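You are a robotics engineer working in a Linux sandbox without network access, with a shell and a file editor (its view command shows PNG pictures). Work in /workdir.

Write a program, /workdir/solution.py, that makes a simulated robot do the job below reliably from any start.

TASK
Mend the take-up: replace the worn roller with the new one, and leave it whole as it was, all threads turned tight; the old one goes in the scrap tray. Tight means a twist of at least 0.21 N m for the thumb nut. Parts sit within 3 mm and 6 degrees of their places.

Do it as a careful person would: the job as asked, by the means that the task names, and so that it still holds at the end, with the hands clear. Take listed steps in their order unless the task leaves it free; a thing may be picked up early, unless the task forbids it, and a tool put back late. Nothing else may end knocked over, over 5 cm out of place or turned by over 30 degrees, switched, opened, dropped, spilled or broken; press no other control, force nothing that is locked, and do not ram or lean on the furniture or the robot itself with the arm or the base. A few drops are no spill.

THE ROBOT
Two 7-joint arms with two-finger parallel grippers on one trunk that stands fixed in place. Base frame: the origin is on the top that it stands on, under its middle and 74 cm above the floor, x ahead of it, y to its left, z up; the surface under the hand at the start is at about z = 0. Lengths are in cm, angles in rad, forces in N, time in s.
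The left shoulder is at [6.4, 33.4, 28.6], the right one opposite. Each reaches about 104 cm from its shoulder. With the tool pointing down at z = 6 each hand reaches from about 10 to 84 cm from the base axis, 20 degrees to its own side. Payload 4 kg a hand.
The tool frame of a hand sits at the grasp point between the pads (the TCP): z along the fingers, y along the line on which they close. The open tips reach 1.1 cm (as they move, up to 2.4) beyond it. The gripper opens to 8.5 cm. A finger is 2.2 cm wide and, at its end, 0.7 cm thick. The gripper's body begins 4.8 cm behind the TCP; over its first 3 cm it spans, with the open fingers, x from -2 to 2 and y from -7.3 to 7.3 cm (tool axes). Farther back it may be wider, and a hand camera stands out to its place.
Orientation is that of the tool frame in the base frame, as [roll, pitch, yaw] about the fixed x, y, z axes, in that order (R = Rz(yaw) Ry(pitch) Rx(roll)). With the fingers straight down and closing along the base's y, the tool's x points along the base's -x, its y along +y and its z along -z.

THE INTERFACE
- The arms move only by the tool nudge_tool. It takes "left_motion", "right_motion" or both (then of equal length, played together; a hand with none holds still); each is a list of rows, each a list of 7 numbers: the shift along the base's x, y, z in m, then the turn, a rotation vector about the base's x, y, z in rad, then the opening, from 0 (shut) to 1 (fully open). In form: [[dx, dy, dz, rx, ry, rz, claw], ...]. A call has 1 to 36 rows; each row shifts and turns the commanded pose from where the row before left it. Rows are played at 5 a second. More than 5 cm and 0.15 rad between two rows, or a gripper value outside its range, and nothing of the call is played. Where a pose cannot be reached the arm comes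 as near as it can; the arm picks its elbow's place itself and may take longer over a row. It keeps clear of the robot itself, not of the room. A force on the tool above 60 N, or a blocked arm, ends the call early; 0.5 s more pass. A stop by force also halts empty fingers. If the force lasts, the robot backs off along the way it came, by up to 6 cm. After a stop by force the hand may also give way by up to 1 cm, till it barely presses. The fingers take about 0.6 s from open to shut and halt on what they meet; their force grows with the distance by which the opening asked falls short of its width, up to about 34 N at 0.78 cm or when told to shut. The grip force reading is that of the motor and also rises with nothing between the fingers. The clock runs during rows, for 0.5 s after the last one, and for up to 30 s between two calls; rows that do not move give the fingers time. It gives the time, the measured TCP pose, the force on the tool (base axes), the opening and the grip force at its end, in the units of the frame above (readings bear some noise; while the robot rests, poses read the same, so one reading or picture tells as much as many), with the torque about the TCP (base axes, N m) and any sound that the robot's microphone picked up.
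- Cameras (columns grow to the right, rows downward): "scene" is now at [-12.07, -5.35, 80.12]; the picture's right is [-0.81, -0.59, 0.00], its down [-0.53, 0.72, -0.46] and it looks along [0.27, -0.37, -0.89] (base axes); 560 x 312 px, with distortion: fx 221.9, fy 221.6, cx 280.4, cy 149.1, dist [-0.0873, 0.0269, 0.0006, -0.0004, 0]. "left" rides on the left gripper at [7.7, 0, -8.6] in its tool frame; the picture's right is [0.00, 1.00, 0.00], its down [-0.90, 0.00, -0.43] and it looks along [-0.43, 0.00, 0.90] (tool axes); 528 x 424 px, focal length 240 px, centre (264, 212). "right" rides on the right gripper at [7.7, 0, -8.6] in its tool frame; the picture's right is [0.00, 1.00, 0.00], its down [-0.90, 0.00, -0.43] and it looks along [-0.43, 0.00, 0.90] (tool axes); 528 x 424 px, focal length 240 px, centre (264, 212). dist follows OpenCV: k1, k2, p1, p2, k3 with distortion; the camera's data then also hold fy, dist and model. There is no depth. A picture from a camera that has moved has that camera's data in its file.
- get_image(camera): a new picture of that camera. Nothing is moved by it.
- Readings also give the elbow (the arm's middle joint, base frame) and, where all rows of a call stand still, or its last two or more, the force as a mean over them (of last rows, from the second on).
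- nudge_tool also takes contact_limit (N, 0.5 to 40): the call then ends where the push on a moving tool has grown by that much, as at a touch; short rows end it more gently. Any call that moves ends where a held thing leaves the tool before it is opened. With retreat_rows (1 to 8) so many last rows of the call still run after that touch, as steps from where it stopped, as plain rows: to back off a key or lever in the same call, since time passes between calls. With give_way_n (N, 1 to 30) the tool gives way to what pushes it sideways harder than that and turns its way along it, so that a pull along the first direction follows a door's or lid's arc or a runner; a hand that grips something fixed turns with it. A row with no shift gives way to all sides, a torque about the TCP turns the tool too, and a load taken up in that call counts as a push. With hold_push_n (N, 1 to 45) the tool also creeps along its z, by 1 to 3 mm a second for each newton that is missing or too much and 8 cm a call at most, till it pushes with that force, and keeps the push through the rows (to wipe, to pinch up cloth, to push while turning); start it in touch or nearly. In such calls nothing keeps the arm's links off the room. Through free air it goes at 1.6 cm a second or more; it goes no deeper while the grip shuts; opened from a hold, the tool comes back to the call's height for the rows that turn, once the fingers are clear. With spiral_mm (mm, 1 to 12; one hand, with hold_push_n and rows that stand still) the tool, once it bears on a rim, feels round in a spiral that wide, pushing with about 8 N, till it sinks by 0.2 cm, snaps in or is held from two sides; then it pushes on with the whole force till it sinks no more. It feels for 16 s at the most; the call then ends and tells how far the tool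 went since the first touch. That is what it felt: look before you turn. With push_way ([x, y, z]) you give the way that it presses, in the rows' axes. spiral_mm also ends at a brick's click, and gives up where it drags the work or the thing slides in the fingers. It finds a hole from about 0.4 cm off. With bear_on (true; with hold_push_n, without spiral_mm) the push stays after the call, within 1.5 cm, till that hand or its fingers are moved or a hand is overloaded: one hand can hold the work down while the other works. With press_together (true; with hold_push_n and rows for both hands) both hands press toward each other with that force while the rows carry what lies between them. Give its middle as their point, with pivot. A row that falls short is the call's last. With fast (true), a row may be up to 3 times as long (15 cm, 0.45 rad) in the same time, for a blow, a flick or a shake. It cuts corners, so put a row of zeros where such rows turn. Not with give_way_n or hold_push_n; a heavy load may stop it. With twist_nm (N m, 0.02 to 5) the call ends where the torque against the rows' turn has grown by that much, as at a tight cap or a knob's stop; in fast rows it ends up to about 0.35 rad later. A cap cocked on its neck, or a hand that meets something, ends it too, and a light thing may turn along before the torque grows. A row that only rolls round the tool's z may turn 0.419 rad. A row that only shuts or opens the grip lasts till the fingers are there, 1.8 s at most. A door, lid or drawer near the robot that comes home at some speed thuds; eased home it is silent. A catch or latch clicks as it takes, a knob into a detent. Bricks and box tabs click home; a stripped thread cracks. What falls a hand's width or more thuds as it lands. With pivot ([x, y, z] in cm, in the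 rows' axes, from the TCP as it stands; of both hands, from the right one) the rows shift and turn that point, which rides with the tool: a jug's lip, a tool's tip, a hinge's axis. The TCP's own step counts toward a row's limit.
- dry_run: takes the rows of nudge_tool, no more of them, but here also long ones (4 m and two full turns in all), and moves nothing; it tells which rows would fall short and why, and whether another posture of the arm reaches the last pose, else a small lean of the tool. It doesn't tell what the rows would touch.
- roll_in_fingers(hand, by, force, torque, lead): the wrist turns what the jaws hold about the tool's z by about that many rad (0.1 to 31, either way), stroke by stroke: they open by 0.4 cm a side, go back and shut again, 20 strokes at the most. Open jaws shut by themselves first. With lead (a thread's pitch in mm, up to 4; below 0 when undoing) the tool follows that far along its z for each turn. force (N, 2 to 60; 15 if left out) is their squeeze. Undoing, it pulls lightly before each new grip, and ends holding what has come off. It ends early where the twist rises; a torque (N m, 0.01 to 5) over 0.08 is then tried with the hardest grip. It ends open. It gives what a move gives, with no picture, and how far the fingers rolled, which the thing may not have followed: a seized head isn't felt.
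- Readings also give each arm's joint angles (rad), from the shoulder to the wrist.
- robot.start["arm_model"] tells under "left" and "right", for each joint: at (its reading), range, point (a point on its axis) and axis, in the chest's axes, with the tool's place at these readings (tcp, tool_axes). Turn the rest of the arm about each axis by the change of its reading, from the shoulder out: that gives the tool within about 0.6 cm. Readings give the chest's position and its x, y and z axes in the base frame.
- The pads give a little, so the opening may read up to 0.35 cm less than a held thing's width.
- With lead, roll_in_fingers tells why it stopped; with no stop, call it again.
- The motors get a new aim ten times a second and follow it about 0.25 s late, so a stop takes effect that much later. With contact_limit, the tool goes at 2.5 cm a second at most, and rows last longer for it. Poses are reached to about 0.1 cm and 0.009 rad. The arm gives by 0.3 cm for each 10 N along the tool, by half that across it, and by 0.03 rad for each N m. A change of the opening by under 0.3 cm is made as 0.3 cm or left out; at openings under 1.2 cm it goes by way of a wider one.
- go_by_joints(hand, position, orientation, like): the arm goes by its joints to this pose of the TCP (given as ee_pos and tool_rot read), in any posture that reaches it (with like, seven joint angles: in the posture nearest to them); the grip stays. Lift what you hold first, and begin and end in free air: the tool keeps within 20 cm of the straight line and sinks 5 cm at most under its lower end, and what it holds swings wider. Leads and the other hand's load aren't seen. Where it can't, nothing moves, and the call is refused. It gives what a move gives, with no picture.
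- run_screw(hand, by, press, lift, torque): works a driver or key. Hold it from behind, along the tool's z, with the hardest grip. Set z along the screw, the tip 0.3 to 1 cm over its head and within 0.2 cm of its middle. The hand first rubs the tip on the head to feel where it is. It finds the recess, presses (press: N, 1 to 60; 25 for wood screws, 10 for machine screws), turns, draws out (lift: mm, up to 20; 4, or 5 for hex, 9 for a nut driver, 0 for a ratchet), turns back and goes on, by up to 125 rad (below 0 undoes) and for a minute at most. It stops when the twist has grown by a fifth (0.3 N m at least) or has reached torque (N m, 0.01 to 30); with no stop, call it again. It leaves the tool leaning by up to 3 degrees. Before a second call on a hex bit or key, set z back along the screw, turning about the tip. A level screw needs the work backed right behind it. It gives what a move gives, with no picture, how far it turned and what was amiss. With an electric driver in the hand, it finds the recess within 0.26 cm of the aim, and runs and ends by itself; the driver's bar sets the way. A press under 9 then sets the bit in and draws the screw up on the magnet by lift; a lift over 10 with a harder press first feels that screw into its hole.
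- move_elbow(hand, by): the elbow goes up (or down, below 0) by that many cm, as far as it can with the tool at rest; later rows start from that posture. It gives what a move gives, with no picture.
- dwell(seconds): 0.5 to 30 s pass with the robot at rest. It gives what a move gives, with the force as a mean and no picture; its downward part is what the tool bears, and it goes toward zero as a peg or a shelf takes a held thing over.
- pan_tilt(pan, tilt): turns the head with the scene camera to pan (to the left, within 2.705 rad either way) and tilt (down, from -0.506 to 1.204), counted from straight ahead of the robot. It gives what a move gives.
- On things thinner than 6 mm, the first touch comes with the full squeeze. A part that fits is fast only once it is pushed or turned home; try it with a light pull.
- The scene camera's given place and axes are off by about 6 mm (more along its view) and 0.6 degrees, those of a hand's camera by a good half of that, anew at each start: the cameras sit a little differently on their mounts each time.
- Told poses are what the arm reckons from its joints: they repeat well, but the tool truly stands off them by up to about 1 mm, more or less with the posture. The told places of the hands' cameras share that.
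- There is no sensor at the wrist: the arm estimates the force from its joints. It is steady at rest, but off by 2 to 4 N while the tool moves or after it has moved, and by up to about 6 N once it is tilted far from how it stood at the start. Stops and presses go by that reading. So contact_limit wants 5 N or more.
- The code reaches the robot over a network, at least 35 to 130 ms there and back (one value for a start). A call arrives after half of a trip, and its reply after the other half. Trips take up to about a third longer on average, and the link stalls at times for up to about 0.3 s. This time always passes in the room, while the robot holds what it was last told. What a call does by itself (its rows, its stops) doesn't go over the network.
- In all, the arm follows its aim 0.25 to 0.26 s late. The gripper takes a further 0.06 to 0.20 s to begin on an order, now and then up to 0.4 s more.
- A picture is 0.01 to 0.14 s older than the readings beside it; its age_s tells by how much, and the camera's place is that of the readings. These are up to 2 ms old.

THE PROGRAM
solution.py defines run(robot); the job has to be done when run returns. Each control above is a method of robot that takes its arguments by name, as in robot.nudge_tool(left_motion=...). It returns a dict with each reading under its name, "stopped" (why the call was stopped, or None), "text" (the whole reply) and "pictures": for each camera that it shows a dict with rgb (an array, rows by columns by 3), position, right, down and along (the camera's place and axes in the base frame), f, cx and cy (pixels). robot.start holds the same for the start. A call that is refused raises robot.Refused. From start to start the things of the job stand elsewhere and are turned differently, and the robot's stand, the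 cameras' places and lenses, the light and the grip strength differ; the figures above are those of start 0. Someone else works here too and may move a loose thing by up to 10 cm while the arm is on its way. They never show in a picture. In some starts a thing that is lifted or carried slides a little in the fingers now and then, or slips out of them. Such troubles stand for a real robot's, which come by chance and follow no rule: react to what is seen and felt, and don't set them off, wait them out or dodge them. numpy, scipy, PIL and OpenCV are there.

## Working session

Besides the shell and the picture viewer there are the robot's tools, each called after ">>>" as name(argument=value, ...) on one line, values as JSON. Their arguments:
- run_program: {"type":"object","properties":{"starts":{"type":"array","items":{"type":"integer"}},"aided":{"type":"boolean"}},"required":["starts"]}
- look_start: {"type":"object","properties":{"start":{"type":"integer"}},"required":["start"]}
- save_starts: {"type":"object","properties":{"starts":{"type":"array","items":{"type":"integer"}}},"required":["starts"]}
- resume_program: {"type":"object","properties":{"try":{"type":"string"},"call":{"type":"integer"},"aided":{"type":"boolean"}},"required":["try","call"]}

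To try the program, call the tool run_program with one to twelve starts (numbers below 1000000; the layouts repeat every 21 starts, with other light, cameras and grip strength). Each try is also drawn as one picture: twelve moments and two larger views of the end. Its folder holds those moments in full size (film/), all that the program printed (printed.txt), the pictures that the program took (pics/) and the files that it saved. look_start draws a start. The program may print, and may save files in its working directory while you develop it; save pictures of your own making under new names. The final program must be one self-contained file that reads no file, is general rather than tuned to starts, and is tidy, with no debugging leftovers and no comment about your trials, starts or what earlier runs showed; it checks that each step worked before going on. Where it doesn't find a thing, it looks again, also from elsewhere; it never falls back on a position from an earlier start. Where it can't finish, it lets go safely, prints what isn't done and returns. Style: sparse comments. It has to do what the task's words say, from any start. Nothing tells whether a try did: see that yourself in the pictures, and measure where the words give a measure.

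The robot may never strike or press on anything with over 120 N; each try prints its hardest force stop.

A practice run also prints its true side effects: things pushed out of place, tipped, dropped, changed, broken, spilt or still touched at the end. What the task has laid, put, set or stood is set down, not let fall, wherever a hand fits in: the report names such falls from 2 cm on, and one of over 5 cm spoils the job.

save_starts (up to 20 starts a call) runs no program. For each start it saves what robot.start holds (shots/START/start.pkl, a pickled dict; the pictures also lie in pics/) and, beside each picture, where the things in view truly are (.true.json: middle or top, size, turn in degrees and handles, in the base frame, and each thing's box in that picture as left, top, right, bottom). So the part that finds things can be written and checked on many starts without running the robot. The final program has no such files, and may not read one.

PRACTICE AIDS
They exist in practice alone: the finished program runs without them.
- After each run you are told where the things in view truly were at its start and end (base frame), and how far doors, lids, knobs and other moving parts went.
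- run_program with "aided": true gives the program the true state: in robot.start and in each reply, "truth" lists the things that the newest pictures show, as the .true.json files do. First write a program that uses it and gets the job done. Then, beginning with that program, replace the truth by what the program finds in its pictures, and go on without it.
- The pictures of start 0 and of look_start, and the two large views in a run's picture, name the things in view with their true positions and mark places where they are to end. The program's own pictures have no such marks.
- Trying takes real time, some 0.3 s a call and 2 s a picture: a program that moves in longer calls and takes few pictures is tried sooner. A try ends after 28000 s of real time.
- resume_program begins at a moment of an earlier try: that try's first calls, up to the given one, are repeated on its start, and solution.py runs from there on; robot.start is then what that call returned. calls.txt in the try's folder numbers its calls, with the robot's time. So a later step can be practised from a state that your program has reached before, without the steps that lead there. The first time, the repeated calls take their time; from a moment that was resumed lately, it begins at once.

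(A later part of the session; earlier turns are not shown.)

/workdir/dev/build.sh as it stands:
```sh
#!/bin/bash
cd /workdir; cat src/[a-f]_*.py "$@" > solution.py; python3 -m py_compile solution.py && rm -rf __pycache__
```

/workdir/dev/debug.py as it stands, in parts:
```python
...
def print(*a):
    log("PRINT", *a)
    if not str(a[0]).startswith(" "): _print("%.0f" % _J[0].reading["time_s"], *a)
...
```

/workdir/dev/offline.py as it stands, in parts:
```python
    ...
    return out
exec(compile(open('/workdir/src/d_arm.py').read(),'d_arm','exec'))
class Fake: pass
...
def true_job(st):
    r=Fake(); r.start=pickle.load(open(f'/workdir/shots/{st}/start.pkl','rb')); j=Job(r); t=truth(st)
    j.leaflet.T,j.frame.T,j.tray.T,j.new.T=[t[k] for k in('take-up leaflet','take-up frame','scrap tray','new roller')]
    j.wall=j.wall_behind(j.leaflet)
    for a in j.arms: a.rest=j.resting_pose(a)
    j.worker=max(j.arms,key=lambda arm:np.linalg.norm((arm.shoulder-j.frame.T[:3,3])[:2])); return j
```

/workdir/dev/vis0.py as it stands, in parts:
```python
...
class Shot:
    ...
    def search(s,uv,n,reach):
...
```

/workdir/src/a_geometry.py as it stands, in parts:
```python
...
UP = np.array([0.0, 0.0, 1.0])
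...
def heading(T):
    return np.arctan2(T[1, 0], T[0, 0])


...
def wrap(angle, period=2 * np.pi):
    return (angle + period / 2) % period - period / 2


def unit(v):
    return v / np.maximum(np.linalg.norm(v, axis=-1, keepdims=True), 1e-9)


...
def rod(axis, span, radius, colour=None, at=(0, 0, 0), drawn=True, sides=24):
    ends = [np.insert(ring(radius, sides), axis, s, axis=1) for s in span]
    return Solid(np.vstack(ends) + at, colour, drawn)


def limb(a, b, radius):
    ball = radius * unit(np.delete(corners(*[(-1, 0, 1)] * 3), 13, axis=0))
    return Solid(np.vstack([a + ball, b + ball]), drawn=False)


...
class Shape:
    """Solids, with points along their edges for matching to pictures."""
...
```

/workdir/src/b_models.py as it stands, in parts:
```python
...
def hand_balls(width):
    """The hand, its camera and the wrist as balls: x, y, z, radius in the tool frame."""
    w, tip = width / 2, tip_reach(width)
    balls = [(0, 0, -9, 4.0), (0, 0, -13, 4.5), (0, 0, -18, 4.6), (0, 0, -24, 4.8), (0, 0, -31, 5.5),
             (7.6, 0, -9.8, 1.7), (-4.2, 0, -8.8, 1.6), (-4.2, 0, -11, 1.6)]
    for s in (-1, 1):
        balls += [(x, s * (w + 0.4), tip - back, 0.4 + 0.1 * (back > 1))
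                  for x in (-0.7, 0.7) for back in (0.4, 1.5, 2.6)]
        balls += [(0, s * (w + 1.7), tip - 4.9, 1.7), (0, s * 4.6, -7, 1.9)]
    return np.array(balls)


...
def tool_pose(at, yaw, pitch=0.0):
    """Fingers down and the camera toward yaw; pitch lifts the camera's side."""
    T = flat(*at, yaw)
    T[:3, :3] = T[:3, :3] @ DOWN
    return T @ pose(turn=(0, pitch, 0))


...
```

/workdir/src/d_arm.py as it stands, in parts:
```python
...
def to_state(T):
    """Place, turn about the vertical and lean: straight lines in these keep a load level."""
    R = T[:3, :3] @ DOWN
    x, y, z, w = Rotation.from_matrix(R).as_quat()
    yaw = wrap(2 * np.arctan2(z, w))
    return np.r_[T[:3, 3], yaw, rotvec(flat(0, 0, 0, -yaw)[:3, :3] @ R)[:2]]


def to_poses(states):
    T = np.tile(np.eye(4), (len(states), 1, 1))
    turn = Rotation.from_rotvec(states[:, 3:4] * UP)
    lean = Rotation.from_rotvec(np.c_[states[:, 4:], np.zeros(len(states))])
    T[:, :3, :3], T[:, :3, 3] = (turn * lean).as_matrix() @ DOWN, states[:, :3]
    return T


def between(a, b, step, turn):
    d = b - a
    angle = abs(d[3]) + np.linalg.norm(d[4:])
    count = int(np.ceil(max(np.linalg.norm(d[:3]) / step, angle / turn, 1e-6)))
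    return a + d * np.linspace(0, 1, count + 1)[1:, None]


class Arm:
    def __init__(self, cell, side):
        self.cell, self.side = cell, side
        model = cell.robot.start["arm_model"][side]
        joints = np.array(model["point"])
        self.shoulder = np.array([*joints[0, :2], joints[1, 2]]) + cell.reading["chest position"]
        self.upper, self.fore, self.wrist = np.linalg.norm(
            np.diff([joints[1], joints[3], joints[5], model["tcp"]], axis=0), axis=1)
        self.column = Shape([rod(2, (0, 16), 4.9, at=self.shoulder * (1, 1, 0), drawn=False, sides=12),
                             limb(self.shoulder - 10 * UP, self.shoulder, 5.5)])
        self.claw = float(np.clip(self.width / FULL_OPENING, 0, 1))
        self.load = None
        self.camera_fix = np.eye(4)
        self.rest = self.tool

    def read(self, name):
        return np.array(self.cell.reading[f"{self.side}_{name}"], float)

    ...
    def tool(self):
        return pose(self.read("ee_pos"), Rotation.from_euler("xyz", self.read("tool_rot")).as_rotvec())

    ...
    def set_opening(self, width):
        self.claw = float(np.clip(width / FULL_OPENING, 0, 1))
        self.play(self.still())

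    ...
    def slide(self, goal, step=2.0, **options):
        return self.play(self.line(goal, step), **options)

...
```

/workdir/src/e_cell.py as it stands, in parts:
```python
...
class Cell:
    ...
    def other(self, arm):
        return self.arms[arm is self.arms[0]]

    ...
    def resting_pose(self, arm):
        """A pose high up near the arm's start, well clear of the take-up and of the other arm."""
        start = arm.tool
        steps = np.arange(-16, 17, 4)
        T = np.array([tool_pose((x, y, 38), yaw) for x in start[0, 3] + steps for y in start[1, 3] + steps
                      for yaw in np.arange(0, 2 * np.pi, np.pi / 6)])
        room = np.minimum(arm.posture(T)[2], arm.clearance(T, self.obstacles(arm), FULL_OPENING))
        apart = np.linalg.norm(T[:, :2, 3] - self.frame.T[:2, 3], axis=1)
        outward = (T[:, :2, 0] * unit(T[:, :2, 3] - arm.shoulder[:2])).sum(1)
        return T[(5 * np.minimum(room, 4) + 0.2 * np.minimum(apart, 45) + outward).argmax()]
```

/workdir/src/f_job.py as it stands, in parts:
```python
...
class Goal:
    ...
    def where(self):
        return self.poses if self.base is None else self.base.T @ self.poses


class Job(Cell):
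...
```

```bash
cd /workdir && grep -m2 "dry" runs/017_start0/log.txt; sed -n 1,30p runs/017_start0/calls.txt | cut -c1-220; ls runs/017_start0 runs/017_start0/pics
```

```text
  54.4 dry left hand would fall short: row 4 (row 4: the arm would meet the other arm; short by 3.9 cm and 0.0 rad; no clear posture reaches the last pose from here; it does with the tool turned by [-0.262, 0.0,
  54.4 dry left hand would fall short: row 5 (row 5: the arm would meet the other arm; short by 3.9 cm and 0.0 rad; no clear posture reaches the last pose from here; it does with the tool turned by [-0.262, 0.0,
1 23.9 s dry_run
2 28.7 s nudge_tool
3 29.0 s dry_run
4 32.0 s nudge_tool
5 33.1 s dwell
6 33.2 s get_image
7 34.5 s dry_run
8 37.2 s nudge_tool
9 38.3 s dwell
10 38.4 s get_image
11 39.6 s dry_run
12 42.4 s nudge_tool
13 43.5 s dwell
14 43.6 s get_image
15 44.6 s dry_run
16 47.4 s nudge_tool
17 48.5 s dwell
18 48.5 s get_image
19 54.4 s nudge_tool
20 54.5 s dry_run
21 54.6 s dry_run
22 54.7 s dry_run
23 54.8 s dry_run
24 54.9 s dry_run
25 55.0 s dry_run
26 55.8 s nudge_tool
27 55.9 s dry_run
28 56.0 s dry_run
29 56.1 s dry_run
30 56.2 s dry_run
runs/017_start0:
calls.txt
film
film.png
log.txt
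pics
printed.txt
solution.py

runs/017_start0/pics:
000_left.json
000_left.png
000_right.json
000_right.png
000_scene.json
000_scene.png
008_left.json
008_left.png
013_left.json
013_left.png
018_left.json
018_left.png
023_left.json
023_left.png
```

View /workdir/runs/017_start0/film.png

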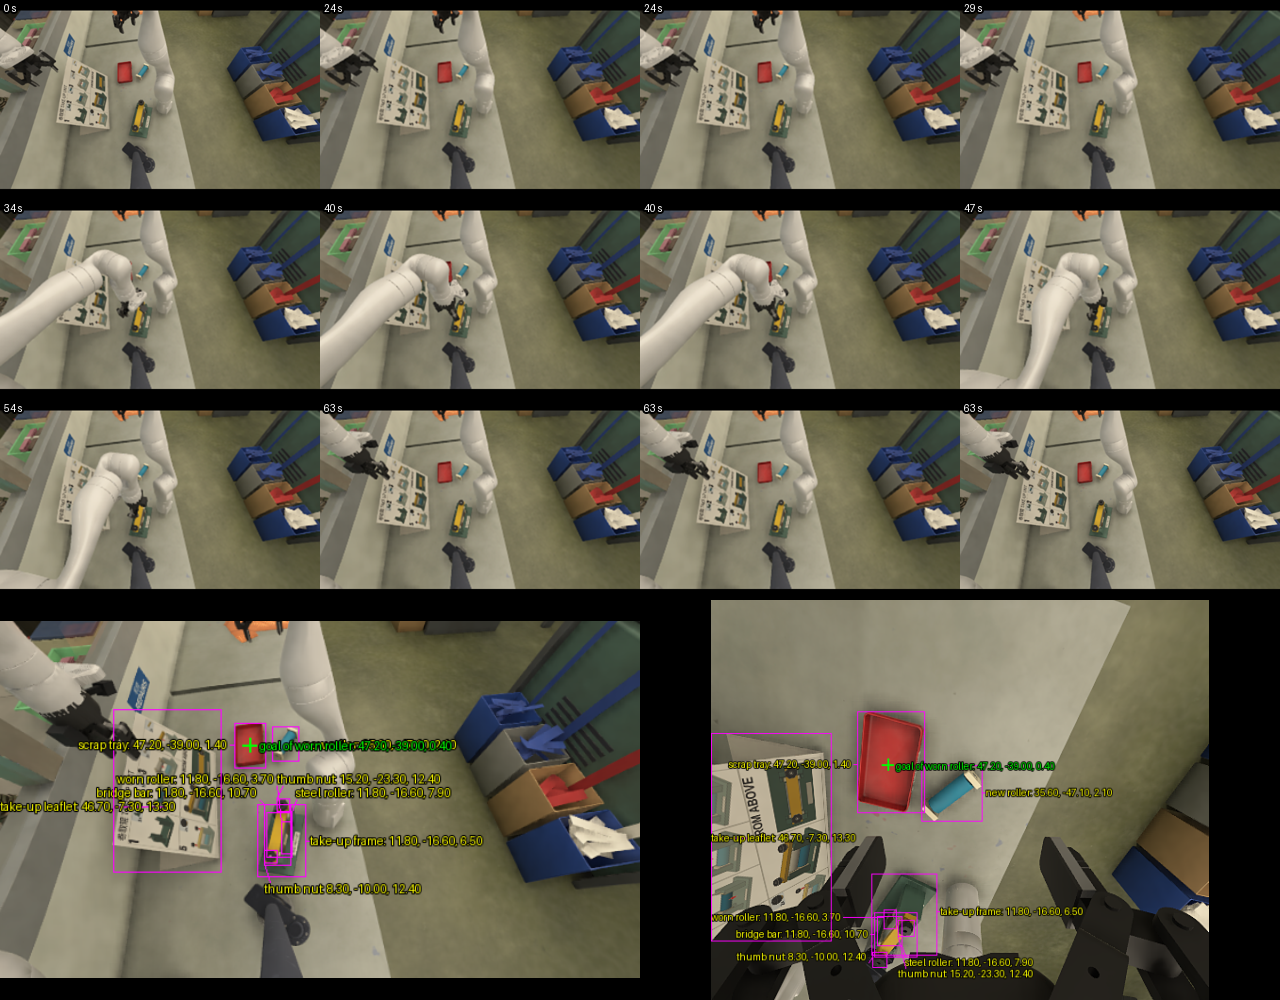

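```bash
cd /workdir && cat > dev/e7.py <<'E'

def run(robot):
    import re
    j=Job(robot); L,R=j.arms
    f=open('log.txt','w')
    def probe(arm,states):
        a=to_state(arm.tool); states=[a]+[np.array(s,float) for s in states]
        for p,q in zip(states,states[1:]): q[3]=p[3]+wrap(q[3]-p[3]) if False else q[3]
        fine=[states[:1]]+[between(p,q,30,0.7) for p,q in zip(states,states[1:])]
        rows=arm.rows(to_poses(np.vstack(fine)))
        try: return len(rows),robot.dry_run(**{arm.side+'_motion':rows})['text']
        except robot.Refused as e: return 0,'REFUSED '+str(e)
    L.slide(tool_pose((28,-8,36),-0.8),4.0)
    f.write(str(to_state(L.tool))+str(L.read('joint angles'))+str(R.read('joint angles'))+'\n')
    col=R.shoulder[:2]
    for z in (6,14,22,32):
        for yaw in np.radians(np.arange(-225,136,45)):
            d=unit(np.array([15.2,-23.3])-col)
            s=col+d*30; e=col+d*3
            n,t=probe(L,[np.r_[s,36,yaw,0,0],np.r_[s,z,yaw,0,0],np.r_[e,z,yaw,0,0]])
            f.write(f'z {z} yaw {np.degrees(yaw):.0f} n {n} {t}\n')
E
dev/build.sh dev/e7.py
```

```text
(no output)
```

>>> run_program(starts=[0], aided=true)

```text
start 0: the program ran to its end; ended at 8 s after 37 calls; force stops 0; side effects: none; picture: runs/018_start0/film.png
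truly, at the start (base frame, cm): take-up frame middle [11.8, -16.6, 6.5], turned -62.0 degrees; new roller middle [35.6, -47.1, 2.1], turned -80.0 degrees; steel roller middle [11.8, -16.6, 7.9], turned -62.0 degrees; bridge bar middle [11.8, -16.6, 10.7], turned -62.0 degrees; thumb nut middle [8.3, -10.0, 12.4], turned -62.0 degrees; thumb nut middle [15.2, -23.3, 12.4], turned -62.0 degrees; worn roller middle [11.8, -16.6, 3.7], turned -62.0 degrees; scrap tray top [47.2, -39.0, 0.4], turned -45.0 degrees; take-up leaflet middle [46.7, -7.3, 13.3], turned -41.0 degrees; scrap tray middle [47.2, -39.0, 1.4], turned -45.0 degrees
truly, at the end (base frame, cm): take-up frame middle [11.8, -16.6, 6.5], turned -62.0 degrees; new roller middle [35.6, -47.1, 2.1], turned -80.0 degrees; steel roller middle [11.8, -16.6, 7.9], turned -62.0 degrees; bridge bar middle [11.8, -16.6, 10.7], turned -62.0 degrees; thumb nut middle [8.3, -10.0, 12.4], turned -62.0 degrees; thumb nut middle [15.2, -23.3, 12.4], turned -62.0 degrees; worn roller middle [11.8, -16.6, 3.7], turned -62.0 degrees; scrap tray top [47.2, -39.0, 0.4], turned -45.0 degrees; take-up leaflet middle [46.7, -7.3, 13.3], turned -41.0 degrees; scrap tray middle [47.2, -39.0, 1.4], turned -45.0 degrees
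```

```bash
cd /workdir && head -3 runs/018_start0/log.txt | cut -c1-900; cut -c1-150 runs/018_start0/log.txt | sed 's/left hand would fall short//'
```

```text
[ 2.79500000e+01 -7.95000000e+00  3.59700000e+01 -7.99998407e-01
 -1.59265147e-03  2.00000085e-03][ 1.377  0.379  0.476  1.248 -0.173  1.555 -0.127][ 0.45   0.223  1.079  1.503 -0.194  1.531 -2.517]
z 6 yaw -225 n 7 left hand would fall short: row 7 (row 7: the arm would meet the robot's body; short by 10.1 cm and 0.0 rad; no clear posture reaches the last pose from here)
[ 2.79500000e+01 -7.95000000e+00  3.59700000e+01 -7.99998407e-01
 -1.59265147e-03  2.00000085e-03][ 1.377  0.379  0.476  1.248 -0.173  1.555 -0.127][ 0.45   0.223  1.079  1.503 -0.194  1.531 -2.517]
z 6 yaw -225 n 7 : row 7 (row 7: the arm would meet the robot's body; short by 10.1 cm and 0.0 rad; no clear posture reaches
z 6 yaw -180 n 6 : row 6 (row 6: the arm would meet the robot's body; short by 10.1 cm and 0.0 rad; no clear posture reaches
z 6 yaw -135 n 5 : row 5 (row 5: the arm would meet the robot's body; short by 12.4 cm and 0.0 rad; no clear posture reaches
z 6 yaw -90 n 4 : row 4 (row 4: the arm would meet the robot's body; short by 10.4 cm and 0.0 rad; no clear posture reaches 
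z 6 yaw -45 n 3 : row 3 (row 3: the arm would meet the robot's body; short by 10.1 cm and 0.0 rad; no clear posture reaches 
z 6 yaw 0 n 4 : row 4 (row 4: the arm would meet the robot's body; short by 7.6 cm and 0.0 rad; no clear posture reaches the
z 6 yaw 45 n 5 : row 5 (row 5: the arm would meet the robot's body; short by 8.0 cm and 0.0 rad; no clear posture reaches th
z 6 yaw 90 n 6 : row 6 (row 6: the arm would meet the robot's body; short by 7.2 cm and 0.0 rad; no clear posture reaches th
z 6 yaw 135 n 7 : row 7 (row 7: the arm would meet the robot's body; short by 16.7 cm and 0.0 rad; no clear posture reaches 
z 14 yaw -225 n 7 : row 7 (row 7: the arm would meet the other arm; short by 10.1 cm and 0.0 rad; no clear posture reaches t
z 14 yaw -180 n 6 : row 6 (row 6: the arm would meet the other arm; short by 10.8 cm and 0.0 rad; no clear posture reaches t
z 14 yaw -135 n 5 : row 5 (row 5: the arm would meet the other arm; short by 12.4 cm and 0.0 rad; no clear posture reaches t
z 14 yaw -90 n 4 : row 4 (row 4: the arm would meet the other arm; short by 10.1 cm and 0.0 rad; no clear posture reaches th
z 14 yaw -45 n 3 : row 3 (row 3: the arm would meet the other arm; short by 10.1 cm and 0.0 rad; no clear posture reaches th
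z 14 yaw 0 n 4 : row 4 (row 4: the arm would meet the other arm; short by 9.0 cm and 0.0 rad; no clear posture reaches the l
z 14 yaw 45 n 5 : row 5 (row 5: the arm would meet the other arm; short by 9.0 cm and 0.0 rad; no clear posture reaches the 
z 14 yaw 90 n 6 : row 6 (row 6: the arm would meet the other arm; short by 10.7 cm and 0.0 rad; no clear posture reaches the
z 14 yaw 135 n 7 : row 7 (row 7: the arm would meet the robot's body; short by 17.6 cm and 0.0 rad; no clear posture reaches
z 22 yaw -225 n 7 : row 7 (row 7: the arm would meet the other arm; short by 10.7 cm and 0.0 rad; no clear posture reaches t
z 22 yaw -180 n 6 : row 6 (row 6: the arm would meet the other arm; short by 10.7 cm and 0.0 rad; no clear posture reaches t
z 22 yaw -135 n 5 : row 5 (row 5: the arm would meet the other arm; short by 11.8 cm and 0.0 rad; no clear posture reaches t
z 22 yaw -90 n 4 : row 4 (row 4: the arm would meet the other arm; short by 11.0 cm and 0.0 rad; no clear posture reaches th
z 22 yaw -45 n 3 : row 3 (row 3: the arm would meet the other arm; short by 11.1 cm and 0.0 rad; no clear posture reaches th
z 22 yaw 0 n 4 : row 4 (row 4: the arm would meet the other arm; short by 11.1 cm and 0.0 rad; no clear posture reaches the 
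z 22 yaw 45 n 5 : row 5 (row 5: the arm would meet the other arm; short by 11.2 cm and 0.0 rad; no clear posture reaches the
z 22 yaw 90 n 6 : row 6 (row 6: the arm would meet the other arm; short by 11.2 cm and 0.0 rad; no clear posture reaches the
z 22 yaw 135 n 7 : row 7 (row 7: the arm would meet the robot's body; short by 18.0 cm and 0.0 rad; no clear posture reaches
z 32 yaw -225 n 7 : row 7 (row 7: the arm would meet the other arm; short by 14.1 cm and 0.0 rad; no clear posture reaches t
z 32 yaw -180 n 6 : row 6 (row 6: the arm would meet the other arm; short by 14.2 cm and 0.0 rad; no clear posture reaches t
z 32 yaw -135 n 5 : row 5 (row 5: the arm would meet the other arm; short by 14.2 cm and 0.0 rad; no clear posture reaches t
z 32 yaw -90 n 4 : row 4 (row 4: the arm would meet the other arm; short by 14.3 cm and 0.0 rad; no clear posture reaches th
z 32 yaw -45 n 3 : row 3 (row 3: the arm would meet the other arm; short by 14.6 cm and 0.0 rad; no clear posture reaches th
z 32 yaw 0 n 4 : row 4 (row 4: the arm would meet the other arm; short by 13.5 cm and 0.0 rad; no clear posture reaches the 
z 32 yaw 45 n 5 : row 5 (row 5: the arm would meet the other arm; short by 13.5 cm and 0.0 rad; no clear posture reaches the
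z 32 yaw 90 n 6 : row 6 (row 6: the arm would meet the other arm; short by 15.5 cm and 0.0 rad; no clear posture reaches the
z 32 yaw 135 n 7 : row 7 (row 7: the arm would meet the robot's body; short by 17.1 cm and 0.0 rad; no clear posture reaches
```

```bash
cd /workdir && export OMP_NUM_THREADS=1 OPENBLAS_NUM_THREADS=1 && cat > dev/x3.py <<'E'
exec(open('/workdir/dev/offline.py').read())
for st in range(21):
    j=true_job(st); w=j.worker; o=j.other(w)
    s=f'{st} {w.side} frame {j.frame.T[:2,3].round(1)} yaw {np.degrees(heading(j.frame.T)):.0f}'
    for n in j.nuts:
        d=n.where[:2,3]-o.shoulder[:2]; s+=f' | nut d={np.linalg.norm(d):.1f} dir {np.degrees(np.arctan2(d[1],d[0])):.0f} mast {np.linalg.norm(n.where[:2,3]-(-1,0)):.1f}'
    print(s,'start',o.tool[:3,3].round(0),w.tool[:3,3].round(0),'rest',o.rest[:3,3].round(0))
E
python3 dev/x3.py
```

```text
0 left frame [ 11.8 -16.6] yaw -62 | nut d=23.1 dir 84 mast 13.6 | nut d=13.5 dir 46 mast 28.4 start [ 41. -47.  37.] [46. -1. 38.] rest [ 45. -55.  38.]
1 left frame [  8.8 -15.3] yaw -60 | nut d=24.2 dir 92 mast 10.7 | nut d=13.0 dir 60 mast 25.7 start [ 41. -47.  40.] [54. -5. 32.] rest [ 37. -51.  38.]
2 left frame [14.4 -8.2] yaw -74 | nut d=32.6 dir 79 mast 13.4 | nut d=20.5 dir 59 mast 23.3 start [ 43. -45.  40.] [46. -1. 40.] rest [ 47. -57.  38.]
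3 left frame [ 12.5 -17. ] yaw -17 | nut d=18.2 dir 92 mast 16.1 | nut d=19.4 dir 45 mast 28.2 start [ 41. -54.  34.] [54. -9. 29.] rest [ 49. -58.  38.]
4 left frame [ 13.3 -16.7] yaw -16 | nut d=18.4 dir 90 mast 16.3 | nut d=20.3 dir 44 mast 28.5 start [ 42. -65.  35.] [54. -7. 29.] rest [ 42. -53.  38.]
5 left frame [ 14.5 -19.7] yaw -65 | nut d=20.8 dir 75 mast 17.8 | nut d=13.4 dir 29 mast 32.4 start [ 43. -51.  37.] [46. -5. 37.] rest [ 51. -59.  38.]
6 left frame [ 12.8 -19.1] yaw -56 | nut d=20.3 dir 83 mast 16.1 | nut d=13.4 dir 35 mast 31.1 start [ 40. -60.  36.] [46. -3. 40.] rest [ 52. -60.  38.]
7 left frame [ 10.  -15.5] yaw -65 | nut d=24.3 dir 88 mast 11.7 | nut d=12.9 dir 56 mast 26.4 start [ 48. -52.  33.] [46. -2. 42.] rest [ 40. -52.  38.]
8 right frame [14.5  6.1] yaw -72 | nut d=20.7 dir -73 mast 18.7 | nut d=35.7 dir -72 mast 17.8 start [40. 22. 34.] [ 35. -13.  37.] rest [48. 38. 38.]
9 left frame [ 14.8 -18.3] yaw -35 | nut d=19.2 dir 82 mast 17.0 | nut d=18.2 dir 35 mast 31.5 start [ 41. -46.  34.] [46. -3. 42.] rest [ 49. -58.  38.]
10 left frame [ 14.4 -17.7] yaw -76 | nut d=23.5 dir 74 mast 17.1 | nut d=13.0 dir 38 mast 30.3 start [ 43. -48.  36.] [46. -1. 36.] rest [ 51. -60.  38.]
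11 left frame [ 15.  -19.7] yaw -49 | nut d=19.4 dir 78 mast 17.9 | nut d=15.9 dir 29 mast 32.9 start [ 34. -53.  41.] [54. -8. 29.] rest [ 46. -57.  38.]
12 left frame [ 14.1 -17.8] yaw -32 | nut d=19.3 dir 85 mast 16.4 | nut d=18.3 dir 38 mast 30.6 start [ 40. -52.  38.] [38. -0. 34.] rest [ 52. -60.  38.]
13 left frame [ 12.8 -15.2] yaw -42 | nut d=22.8 dir 87 mast 13.1 | nut d=17.8 dir 46 mast 28.0 start [ 43. -62.  31.] [54. -6. 29.] rest [ 27. -70.  38.]
14 left frame [ 11.6 -16.1] yaw -13 | nut d=18.7 dir 95 mast 15.4 | nut d=20.0 dir 50 mast 26.7 start [ 32. -48.  38.] [46. -2. 39.] rest [ 24. -64.  38.]
15 left frame [ 11.5 -18.8] yaw -49 | nut d=19.9 dir 88 mast 15.2 | nut d=13.5 dir 39 mast 30.0 start [ 36. -49.  39.] [54. -2. 32.] rest [ 24. -65.  38.]
16 left frame [ 14.3 -21.4] yaw -46 | nut d=17.3 dir 80 mast 18.9 | nut d=14.9 dir 25 mast 33.7 start [ 40. -44.  41.] [54. -2. 29.] rest [ 52. -60.  38.]
17 left frame [  9.1 -16.8] yaw -48 | nut d=21.9 dir 95 mast 12.3 | nut d=13.4 dir 53 mast 27.0 start [ 33. -50.  38.] [46. -3. 37.] rest [ 25. -66.  38.]
18 left frame [ 13.  -19.5] yaw -34 | nut d=17.7 dir 87 mast 17.2 | nut d=16.2 dir 35 mast 31.1 start [ 37. -45.  37.] [46. -0. 39.] rest [ 49. -57.  38.]
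19 right frame [14.5 13.8] yaw -75 | nut d=13.6 dir -61 mast 25.0 | nut d=28.4 dir -68 mast 18.6 start [37. 48. 34.] [37.  3. 32.] rest [25. 64. 38.]
20 left frame [ 12.8 -18.5] yaw -35 | nut d=18.8 dir 88 mast 16.1 | nut d=16.5 dir 38 mast 30.3 start [ 39. -49.  34.] [54. -2. 33.] rest [ 43. -53.  38.]
```

```bash
cd /workdir && cat > dev/e7.py <<'E'

def run(robot):
    import re
    j=Job(robot); L,R=j.arms
    f=open('log.txt','w')
    def probe(arm,states):
        a=to_state(arm.tool); states=[a]+[np.array(s,float) for s in states]
        fine=[states[:1]]+[between(p,q,30,0.7) for p,q in zip(states,states[1:])]
        rows=arm.rows(to_poses(np.vstack(fine)))
        try: return len(rows),robot.dry_run(**{arm.side+'_motion':rows})['text']
        except robot.Refused as e: return 0,'REFUSED '+str(e)
    col=R.shoulder[:2]
    def table(name,zs,dr=46,yaws=np.arange(-180,91,30)):
        f.write(f'{name} L {L.read("joint angles")} {L.read("elbow")} R {R.read("joint angles")} {R.read("elbow")} w {L.width}\n     '+' '.join('%5d'%y for y in yaws)+'\n')
        for z in zs:
            line='z%3d '%z
            for yaw in np.radians(yaws):
                d=np.array([np.cos(np.radians(dr)),np.sin(np.radians(dr))])
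                s=col+d*28; e=col+d*8
                n,t=probe(L,[np.r_[s,36,yaw,0,0],np.r_[s,z,yaw,0,0],np.r_[e,z,yaw,0,0]])
                m=re.search(r'row (\d+): the arm would meet the (\w).*?short by ([\d.]+)',t)
                line+=('%4.1f%s '%(8+float(m.group(3)),m.group(2) if int(m.group(1))==n else '!')) if m else '  -   '
            f.write(line+'\n')
    L.slide(tool_pose((28,-8,36),-0.8),4.0)
    R.slide(tool_pose((45,-72,38),-0.8),4.0)
    table('far open',(6,14,18,22,26))
    L.set_opening(5.3)
    table('far 5.3',(6,14,22))
    R.slide(tool_pose((20,-85,38),-1.3),4.0)
    table('far right',(14,22,30))
E
dev/build.sh dev/e7.py
```

```text
(no output)
```

>>> run_program(starts=[0], aided=true)

```text
start 0: the program ran to its end; ended at 23 s after 114 calls; force stops 0; side effects: none; picture: runs/019_start0/film.png
truly, at the start (base frame, cm): take-up frame middle [11.8, -16.6, 6.5], turned -62.0 degrees; new roller middle [35.6, -47.1, 2.1], turned -80.0 degrees; steel roller middle [11.8, -16.6, 7.9], turned -62.0 degrees; bridge bar middle [11.8, -16.6, 10.7], turned -62.0 degrees; thumb nut middle [8.3, -10.0, 12.4], turned -62.0 degrees; thumb nut middle [15.2, -23.3, 12.4], turned -62.0 degrees; worn roller middle [11.8, -16.6, 3.7], turned -62.0 degrees; scrap tray top [47.2, -39.0, 0.4], turned -45.0 degrees; take-up leaflet middle [46.7, -7.3, 13.3], turned -41.0 degrees; scrap tray middle [47.2, -39.0, 1.4], turned -45.0 degrees
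truly, at the end (base frame, cm): take-up frame middle [11.8, -16.6, 6.5], turned -62.0 degrees; new roller middle [35.6, -47.1, 2.1], turned -80.0 degrees; steel roller middle [11.8, -16.6, 7.9], turned -62.0 degrees; bridge bar middle [11.8, -16.6, 10.7], turned -62.0 degrees; thumb nut middle [8.3, -10.0, 12.4], turned -62.0 degrees; thumb nut middle [15.2, -23.3, 12.4], turned -62.0 degrees; worn roller middle [11.8, -16.6, 3.7], turned -62.0 degrees; scrap tray top [47.2, -39.0, 0.4], turned -45.0 degrees; take-up leaflet middle [46.7, -7.3, 13.3], turned -41.0 degrees
```

```bash
cd /workdir && cat runs/019_start0/log.txt
```

```text
far open L [ 1.374  0.379  0.471  1.248 -0.171  1.553 -0.126] [ 9.68 17.59 67.59] R [-0.592  0.635  0.51   0.77  -0.304  1.796  0.148] [ 26.58 -47.61  62.27] w 8.53
      -180  -150  -120   -90   -60   -30     0    30    60    90
z  6 13.5o 14.9r 15.4r 13.6r 13.0r 13.2r 10.8o 11.3r 11.1r 10.6o 
z 14 14.6o 15.7o 15.9o 14.6o 13.0r 13.2r 10.8o 12.1o 12.1o 10.6o 
z 18 13.9o 16.4o 16.4o 14.0o 13.5o 13.5o 11.3o 12.6o 12.5o 11.1o 
z 22 11.0o 15.6o 15.8o 11.0o 14.0o 14.0o 11.3o 12.5o 12.5o 11.1o 
z 26 11.1o 12.5o 12.6o 11.1o 14.4o 14.5o 11.1o  9.8o  9.6o 11.1o 
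far 5.3 L [ 1.372  0.379  0.471  1.248 -0.171  1.555 -0.126] [ 9.68 17.59 67.59] R [-0.59   0.634  0.511  0.771 -0.304  1.794  0.145] [ 26.59 -47.49  62.29] w 5.32
      -180  -150  -120   -90   -60   -30     0    30    60    90
z  6 13.5o 14.9r 15.2r 13.6r 12.4r 12.6r 10.8o 11.3r 11.1r 10.6o 
z 14 14.6o 15.7o 15.9o 14.6o 12.8o 12.8r 10.8o 12.1o 12.1o 10.8o 
z 22 11.1o 15.6o 15.8o 11.1o 13.9o 13.9o 11.1o 12.5o 12.5o 11.1o 
far right L [ 1.372  0.379  0.471  1.248 -0.171  1.553 -0.126] [ 9.68 17.59 67.59] R [-1.037  0.606  0.654  0.855 -0.365  1.772  0.232] [ 17.8  -54.22  63.  ] w 5.32
      -180  -150  -120   -90   -60   -30     0    30    60    90
z 14 14.2o 15.6o 15.9o 14.7o 12.8o 12.9r 10.6o 12.0o 12.0o 10.9o 
z 22 11.6o 15.4o 15.8o 11.4o 13.6o 13.9o 11.6o 12.5o 12.4o 11.4o 
z 30 10.1o  8.5o   -    9.6o 11.8o 11.9o 10.3o  8.5o   -    9.6o 
```

```bash
cd /workdir && python3 - <<'E'
def sub(p,a,b):
    s=open(p).read(); assert a in s,(p,a); open(p,'w').write(s.replace(a,b))
sub('src/d_arm.py',"""        self.column = Shape([rod(2, (0, 16), 4.9, at=self.shoulder * (1, 1, 0), drawn=False, sides=12),
                             limb(self.shoulder - 10 * UP, self.shoulder, 5.5)])""",
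"""        self.column = Shape([rod(2, (0, self.shoulder[2] + 4), 6.4, at=self.shoulder * (1, 1, 0), drawn=False)])""")
sub('src/b_models.py',"(0, s * 4.6, -7, 1.9)","(0, s * 5.3, -7, 1.9)")
sub('src/e_cell.py',"steps = np.arange(-16, 17, 4)","steps = np.arange(-24, 25, 4)")
sub('src/e_cell.py',"0.2 * np.minimum(apart, 45)","0.2 * np.minimum(apart, 60) - 0.1 * np.linalg.norm(T[:, :3, 3] - start[:3, 3], axis=1)")
E
export OMP_NUM_THREADS=1 OPENBLAS_NUM_THREADS=1; python3 dev/x3.py | sed 's/|.*start/start/'; dev/build.sh dev/debug.py
```

```text
0 left frame [ 11.8 -16.6] yaw -62 start [ 41. -47.  37.] [46. -1. 38.] rest [ 53. -59.  38.]
1 left frame [  8.8 -15.3] yaw -60 start [ 41. -47.  40.] [54. -5. 32.] rest [ 53. -55.  38.]
2 left frame [14.4 -8.2] yaw -74 start [ 43. -45.  40.] [46. -1. 40.] rest [ 51. -57.  38.]
3 left frame [ 12.5 -17. ] yaw -17 start [ 41. -54.  34.] [54. -9. 29.] rest [ 49. -66.  38.]
4 left frame [ 13.3 -16.7] yaw -16 start [ 42. -65.  35.] [54. -7. 29.] rest [ 42. -69.  38.]
5 left frame [ 14.5 -19.7] yaw -65 start [ 43. -51.  37.] [46. -5. 37.] rest [ 51. -63.  38.]
6 left frame [ 12.8 -19.1] yaw -56 start [ 40. -60.  36.] [46. -3. 40.] rest [ 48. -68.  38.]
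7 left frame [ 10.  -15.5] yaw -65 start [ 48. -52.  33.] [46. -2. 42.] rest [ 52. -60.  38.]
8 right frame [14.5  6.1] yaw -72 start [40. 22. 34.] [ 35. -13.  37.] rest [48. 46. 38.]
9 left frame [ 14.8 -18.3] yaw -35 start [ 41. -46.  34.] [46. -3. 42.] rest [ 49. -66.  38.]
10 left frame [ 14.4 -17.7] yaw -76 start [ 43. -48.  36.] [46. -1. 36.] rest [ 51. -64.  38.]
11 left frame [ 15.  -19.7] yaw -49 start [ 34. -53.  41.] [54. -8. 29.] rest [ 42. -73.  38.]
12 left frame [ 14.1 -17.8] yaw -32 start [ 40. -52.  38.] [38. -0. 34.] rest [ 48. -64.  38.]
13 left frame [ 12.8 -15.2] yaw -42 start [ 43. -62.  31.] [54. -6. 29.] rest [ 47. -66.  38.]
14 left frame [ 11.6 -16.1] yaw -13 start [ 32. -48.  38.] [46. -2. 39.] rest [ 40. -68.  38.]
15 left frame [ 11.5 -18.8] yaw -49 start [ 36. -49.  39.] [54. -2. 32.] rest [ 44. -69.  38.]
16 left frame [ 14.3 -21.4] yaw -46 start [ 40. -44.  41.] [54. -2. 29.] rest [ 48. -68.  38.]
17 left frame [  9.1 -16.8] yaw -48 start [ 33. -50.  38.] [46. -3. 37.] rest [ 49. -62.  38.]
18 left frame [ 13.  -19.5] yaw -34 start [ 37. -45.  37.] [46. -0. 39.] rest [ 49. -65.  38.]
19 right frame [14.5 13.8] yaw -75 start [37. 48. 34.] [37.  3. 32.] rest [41. 68. 38.]
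20 left frame [ 12.8 -18.5] yaw -35 start [ 39. -49.  34.] [54. -2. 33.] rest [ 47. -69.  38.]
```

>>> run_program(starts=[0], aided=true)

```text
start 0: the program ran to its end; ended at 548 s after 308 calls; force stops 0; side effects: wj bridge is still touched; picture: runs/020_start0/film.png
truly, at the start (base frame, cm): take-up frame middle [11.8, -16.6, 6.5], turned -62.0 degrees; new roller middle [35.6, -47.1, 2.1], turned -80.0 degrees; steel roller middle [11.8, -16.6, 7.9], turned -62.0 degrees; bridge bar middle [11.8, -16.6, 10.7], turned -62.0 degrees; thumb nut middle [8.3, -10.0, 12.4], turned -62.0 degrees; thumb nut middle [15.2, -23.3, 12.4], turned -62.0 degrees; worn roller middle [11.8, -16.6, 3.7], turned -62.0 degrees; scrap tray top [47.2, -39.0, 0.4], turned -45.0 degrees; take-up leaflet middle [46.7, -7.3, 13.3], turned -41.0 degrees; scrap tray middle [47.2, -39.0, 1.4], turned -45.0 degrees
truly, at the end (base frame, cm): take-up frame middle [11.8, -16.6, 6.5], turned -62.0 degrees; new roller middle [35.6, -47.1, 2.1], turned -80.0 degrees; steel roller middle [11.8, -16.6, 7.9], turned -62.0 degrees; bridge bar middle [42.0, -5.4, 35.7], turned -60.0 degrees; thumb nut middle [15.9, -0.2, 1.1], turned 59.0 degrees; thumb nut middle [36.0, -17.9, 1.1], turned 106.0 degrees; worn roller middle [11.8, -16.6, 3.7], turned -62.0 degrees; scrap tray top [47.2, -39.0, 0.4], turned -45.0 degrees; take-up leaflet middle [46.7, -7.3, 13.3], turned -41.0 degrees; scrap tray middle [47.2, -39.0, 1.4], turned -45.0 degrees
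198 Trying again: the left arm cannot get at the first thumb nut.
514 Trying again: the left arm cannot bring the bridge bar to its place.
514 Stopped: the left arm cannot bring the bridge bar to its place. Not done: take out the bridge bar; take out the steel roller; put the worn roller in the scrap tray; put in the new roller; put in the steel roller; put in the bridge bar; screw the first thumb nut on tight; screw the second thumb nut on tight.
```

```bash
cd /workdir && cat runs/020_start0/log.txt | cut -c1-200 | uniq -f 1
```

```text
   0.0  spot leaflet True L0.96 at [46.7, -6.7, 0.1] err [0.03, 0.62, 0.12] yaw -0.1 tilt 0.0/0
   0.0  spot take-up True L0.79 at [11.3, -16.6, -0.1] err [-0.5, -0.04, -0.11] yaw -0.5 tilt 0.5/0
   0.0  spot scrap tray True L0.00 at [46.6, -38.7, 0.0] err [-0.62, 0.26, 0.01] yaw 0.8 tilt 0.1/0
   0.0  spot new roller True L0.94 at [35.5, -46.7, 2.0] err [-0.06, 0.44, -0.15] yaw 0.1 tilt 0.0/0
  34.7 pic 6 left
  34.7  spot take-up True L0.80 at [11.6, -16.7, 0.3] err [-0.18, -0.09, 0.26] yaw -0.4 tilt 0.2/0
  39.7 pic 10 left
  39.7  spot take-up True L0.74 at [11.9, -16.8, 0.3] err [0.08, -0.19, 0.25] yaw -0.5 tilt 0.0/0
  44.8 pic 14 left
  44.8  spot take-up True L0.86 at [12.1, -16.6, 0.3] err [0.33, -0.04, 0.28] yaw -0.6 tilt 0.3/0
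  49.7 pic 18 left
  49.7  spot take-up True L0.80 at [12.0, -16.4, 0.3] err [0.2, 0.21, 0.26] yaw -0.5 tilt 0.2/0
  49.7 calibrated [0.06, 0.0, 0.33] [-0.16, 0.06, 0.39] at [11.9, -16.6, -0.0] err [0.05, 0.02, -0.0] yaw -0.8 tilt 0.0/0
  59.4 pic 23 left
  59.4  track take-up True L0.79 at [11.8, -16.6, -0.0] err [0.04, 0.03, -0.02] yaw -0.3 tilt 0.1/0 
  59.4  track first thumb nut True L0.88 at [15.4, -23.3, 12.5] err [0.17, -0.01, 0.11] yaw -0.5 tilt 0.6/0 rel [-7.61, 0.01, 12.53, 0.0, 0.01, -0.0]
  63.7 NUT call 25 stroke 90.0
 196.1 PLAN call 98 first thumb nut left tilt 1.0 to [18.0, 0.0, 1.1] None
 198.1 dry left hand would fall short: row 9 (row 9: the arm would meet the other arm; short by 2.9 cm and 0.0 rad; no clear posture reaches the last pose from here; it does with the tool turned by [-
 198.1 dry left hand would fall short: row 7 (row 7: the arm would meet the other arm; short by 2.9 cm and 0.0 rad; no clear posture reaches the last pose from here; it does with the tool turned by [-
 198.1 dry left hand would fall short: row 9 (row 9: the arm would meet the other arm; short by 2.9 cm and 0.0 rad; no clear posture reaches the last pose from here; it does with the tool turned by [-
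 198.1  go left False [15.0, -23.0, 23.0] off 0.22 elbow [15.0, 7.0, 61.0]
 198.1 PRINT Trying again: the left arm cannot get at the first thumb nut.
 199.8 pic 107 left
 199.8  track first thumb nut True L0.89 at [15.6, -23.3, 13.3] err [0.26, 0.0, 0.24] yaw -1.9 tilt 4.5/0 rel [-7.69, -0.17, 13.36, -0.05, 0.06, 0.55]
 199.8 PLAN call 107 first thumb nut left tilt 5.0 to [18.0, 0.0, 1.1] None
 204.6 pic 112 left
 204.6  track take-up True L0.81 at [12.0, -16.6, 0.0] err [0.18, 0.03, 0.01] yaw -0.5 tilt 0.2/0 
 204.6  track first thumb nut True L0.87 at [15.6, -23.2, 13.5] err [0.34, 0.06, 0.43] yaw -1.4 tilt 4.5/0 rel [-7.62, -0.21, 13.5, -0.04, 0.06, 0.56]
 212.2 call 118 stopped in row 4 (left hand): the force on the tool changed by as much as was asked; the comman []
 215.4  lift False 5.32 0.1
 221.0 pic 126 left
 221.0  track take-up True L0.79 at [11.9, -16.5, -0.1] err [0.07, 0.07, -0.05] yaw -0.1 tilt 0.0/0 
 221.0  track first thumb nut True L0.91 at [15.6, -23.3, 13.5] err [0.32, -0.0, 0.41] yaw -0.9 tilt 3.9/0 rel [-7.74, -0.15, 13.56, -0.04, 0.06, 0.56]
 225.3 NUT call 128 stroke 90.0
 249.1 PLAN call 141 first thumb nut left tilt 4.0 to [36.0, -18.0, 1.1] None
 253.8 pic 146 left
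 253.8  track take-up True L0.80 at [12.0, -16.6, 0.1] err [0.17, 0.1, 0.05] yaw -0.5 tilt 0.1/0 
 253.8  track first thumb nut True L0.86 at [15.6, -23.3, 13.6] err [0.29, 0.0, 0.48] yaw -0.4 tilt 3.1/0 rel [-7.59, -0.15, 13.54, -0.0, 0.06, 0.79]
 261.9  lift True 3.16 34.0
 268.9 pic 155 left
 268.9  track first thumb nut True L0.78 at [36.1, -17.8, 3.4] err [0.06, -0.24, 0.17] yaw -0.1 tilt 1.5/3 rel [-0.13, -0.02, 1.96, -0.0, 0.0, -0.0]
 270.5 call 157 stopped in row 6 (left hand): the force on the tool changed by as much as was asked; the comman []
 272.4  lower True [0.01, -0.06, 0.24] [0.3, 0.3, 2.5]
 276.3 pic 161 left
 276.3  track first thumb nut True L0.90 at [36.0, -17.9, 1.3] err [0.02, -0.03, 0.22] yaw -0.8 tilt 0.3/0 
 281.4 pic 166 left
 281.4  track take-up True L0.83 at [11.8, -16.6, -0.1] err [0.03, 0.06, -0.05] yaw -0.5 tilt 0.2/0 
 281.4  track second thumb nut True L0.90 at [8.4, -10.1, 12.5] err [0.07, -0.11, 0.12] yaw -0.5 tilt 0.7/0 rel [7.44, 0.06, 12.55, -0.0, -0.01, -0.0]
 285.4 NUT call 168 stroke 90.0
 408.2 PLAN call 241 second thumb nut left tilt 1.0 to [18.0, 0.0, 1.1] None
 416.1 pic 246 left
 416.1  track take-up True L0.85 at [11.9, -16.7, -0.0] err [0.06, -0.12, -0.02] yaw -0.4 tilt 0.3/0 
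 416.1  track second thumb nut True L0.84 at [8.3, -10.1, 12.9] err [0.01, -0.06, -0.21] yaw -1.7 tilt 1.9/0 rel [7.61, 0.04, 12.88, 0.03, -0.0, 0.54]
 421.5 call 250 stopped in row 4 (left hand): the force on the tool changed by as much as was asked; the comman []
 424.8  lift False 5.4 0.0
 433.6 pic 258 left
 433.6  track take-up True L0.80 at [11.8, -16.6, -0.1] err [0.0, -0.02, -0.06] yaw -0.3 tilt 0.5/0 
 433.6  track second thumb nut True L0.94 at [8.3, -10.1, 13.2] err [0.03, -0.07, 0.08] yaw -0.9 tilt 1.7/0 rel [7.51, 0.08, 13.18, 0.02, -0.01, 0.55]
 437.8 NUT call 260 stroke 90.0
 460.3 PLAN call 273 second thumb nut left tilt 2.0 to [16.0, 0.0, 1.1] None
 468.2 pic 278 left
 468.2  track take-up True L0.87 at [11.9, -16.7, -0.0] err [0.06, -0.11, -0.01] yaw -0.4 tilt 0.4/0 
 468.2  track second thumb nut True L0.80 at [8.2, -10.0, 13.2] err [0.0, 0.03, 0.12] yaw -0.2 tilt 4.5/0 rel [7.76, 0.11, 13.18, 0.08, -0.03, 1.1]
 476.6  lift True 3.21 34.0
 488.7 pic 288 left
 488.7  track second thumb nut True L0.77 at [16.0, 0.1, 3.7] err [0.18, 0.08, 0.07] yaw 0.4 tilt 2.4/4 rel [0.0, -0.1, 1.8, -0.0, 0.0, -0.0]
 490.5 call 290 stopped in row 8 (left hand): the force on the tool changed by as much as was asked; the comman []
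 492.6  lower True [0.04, -0.01, 0.09] [0.4, 0.6, 2.9]
 496.5 pic 294 left
 496.5  track second thumb nut True L0.91 at [16.0, -0.1, 1.2] err [0.12, 0.08, 0.11] yaw -0.4 tilt 0.3/0 
 496.5 PLAN call 294 bridge bar left tilt 0.0 to [26.0, -30.0, 0.6] None
 502.8 pic 299 left
 502.8  track take-up True L0.88 at [11.8, -16.5, -0.0] err [0.02, 0.06, -0.02] yaw -0.5 tilt 0.3/0 
 502.8  track bridge bar True L0.92 at [11.9, -16.6, 10.9] err [0.06, -0.02, 0.24] yaw -0.5 tilt 0.7/0 rel [-0.03, 0.01, 10.96, -0.0, 0.02, 0.0]
 514.4  lift True 3.0 33.4
 514.4  go left False [26.0, -30.0, 5.0] off 22.87 elbow [15.0, 11.0, 63.0]
 514.4 PRINT Trying again: the left arm cannot bring the bridge bar to its place.
 514.4  go left False [26.0, -30.0, 5.0] off 22.87 elbow [15.0, 11.0, 63.0]
 514.4 PRINT Stopped: the left arm cannot bring the bridge bar to its place. Not done: take out the bridge bar; take out the steel roller; put the worn roller in the scrap tray; put in the new roller;
```

```bash
cd /workdir && ls runs/020_start0/pics | head -50 | tr '\n' ' '; grep "call 118\|call 250" runs/020_start0/log.txt; cat runs/020_start0/printed.txt | head; cat shots/0/pics/000_scene.true.json | head -c 1200; cat dev/up.py
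```

```text
000_left.json 000_left.png 000_right.json 000_right.png 000_scene.json 000_scene.png 008_left.json 008_left.png 013_left.json 013_left.png 018_left.json 018_left.png 023_left.json 023_left.png 029_left.json 029_left.png 132_left.json 132_left.png 138_left.json 138_left.png 153_left.json 153_left.png 176_left.json 176_left.png 186_left.json 186_left.png 192_left.json 192_left.png 197_left.json 197_left.png 285_left.json 285_left.png 297_left.json 297_left.png 319_left.json 319_left.png 330_left.json 330_left.png 336_left.json 336_left.png 341_left.json 341_left.png  212.2 call 118 stopped in row 4 (left hand): the force on the tool changed by as much as was asked; the comman []
 421.5 call 250 stopped in row 4 (left hand): the force on the tool changed by as much as was asked; the comman []
198 Trying again: the left arm cannot get at the first thumb nut.
514 Trying again: the left arm cannot bring the bridge bar to its place.
514 Stopped: the left arm cannot bring the bridge bar to its place. Not done: take out the bridge bar; take out the steel roller; put the worn roller in the scrap tray; put in the new roller; put in the steel roller; put in the bridge bar; screw the first thumb nut on tight; screw the second thumb nut on tight.
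{"time_s": 0.0, "things": [{"name": "take-up frame", "centre": [11.8, -16.6, 6.5], "size": [20.0, 11.0, 12.9], "yaw": -62.0, "tilt": 0, "foot_top_z": [0.0, 12.9], "box": [225, 160, 267, 223]}, {"name": "new roller", "centre": [35.6, -47.1, 2.1], "size": [13.1, 4.2, 4.2], "yaw": -80.0, "tilt": 0, "foot_top_z": [0.0, 4.2], "box": [238, 92, 261, 122]}, {"name": "steel roller", "centre": [11.8, -16.6, 7.9], "size": [13.1, 4.2, 4.2], "yaw": -62.0, "tilt": 0, "foot_top_z": [5.8, 10.0], "box": [233, 167, 255, 206]}, {"name": "bridge bar", "centre": [11.8, -16.6, 10.7], "size": [18.0, 3.0, 1.2], "yaw": -62.0, "tilt": 0, "foot_top_z": [10.1, 11.3], "box": [231, 160, 254, 213]}, {"name": "thumb nut", "centre": [8.3, -10.0, 12.4], "size": [3.2, 3.2, 2.2], "yaw": -62.0, "tilt": 0, "foot_top_z": [11.3, 13.5], "box": [231, 200, 242, 211]}, {"name": "thumb nut", "centre": [15.2, -23.3, 12.4], "size": [3.2, 3.2, 2.2], "yaw": -62.0, "tilt": 0, "foot_top_z": [11.3, 13.5], "box": [242, 155, 253, 166]}, {"name": "worn roller", "centre": [11.8, -16.6, 3.7], "size": [13.1, 4.2, 4.2], "yaw": -62.0, "tilt": 0, "foot_top_z": [1.6, 5.8], "box": [246, 175, 255, 203]}, {"name": "scrap tray", "top": [47.2, -39import sys,cv2,numpy as np
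# usage: up.py out scale [x0,y0,x1,y1] [rot] files...
a=sys.argv[1:]
out=a.pop(0); sc=float(a.pop(0)); box=None; rot=False; cols=2
while not a[0].endswith('.png'):
    t=a.pop(0)
    if t=='rot': rot=True
    elif t.startswith('c'): cols=int(t[1:])
    else: box=[int(v) for v in t.split(',')]
ims=[]
for f in a:
    im=cv2.imread(f)
    if box: im=im[box[1]:box[3],box[0]:box[2]]
    if rot: im=im[::-1,::-1]
    im=cv2.resize(im,None,fx=sc,fy=sc,interpolation=cv2.INTER_CUBIC)
    cv2.putText(im,'/'.join(f.split('/')[-3::2])[-34:],(3,14),0,0.45,(255,255,0),1)
    ims.append(im)
cols=min(cols,len(ims))
H=max(i.shape[0] for i in ims); W=max(i.shape[1] for i in ims)
M=np.zeros((H*((len(ims)+cols-1)//cols),W*cols,3),np.uint8)
for k,i in enumerate(ims): M[H*(k//cols):H*(k//cols)+i.shape[0],W*(k%cols):W*(k%cols)+i.shape[1]]=i
cv2.imwrite(out,M)
```

```bash
cd /workdir && P=runs/020_start0/pics; python3 dev/up.py /tmp/m.png 1 c3 $P/029_left.png $P/138_left.png $P/186_left.png $P/197_left.png $P/330_left.png $P/341_left.png
```

```text
(no output)
```

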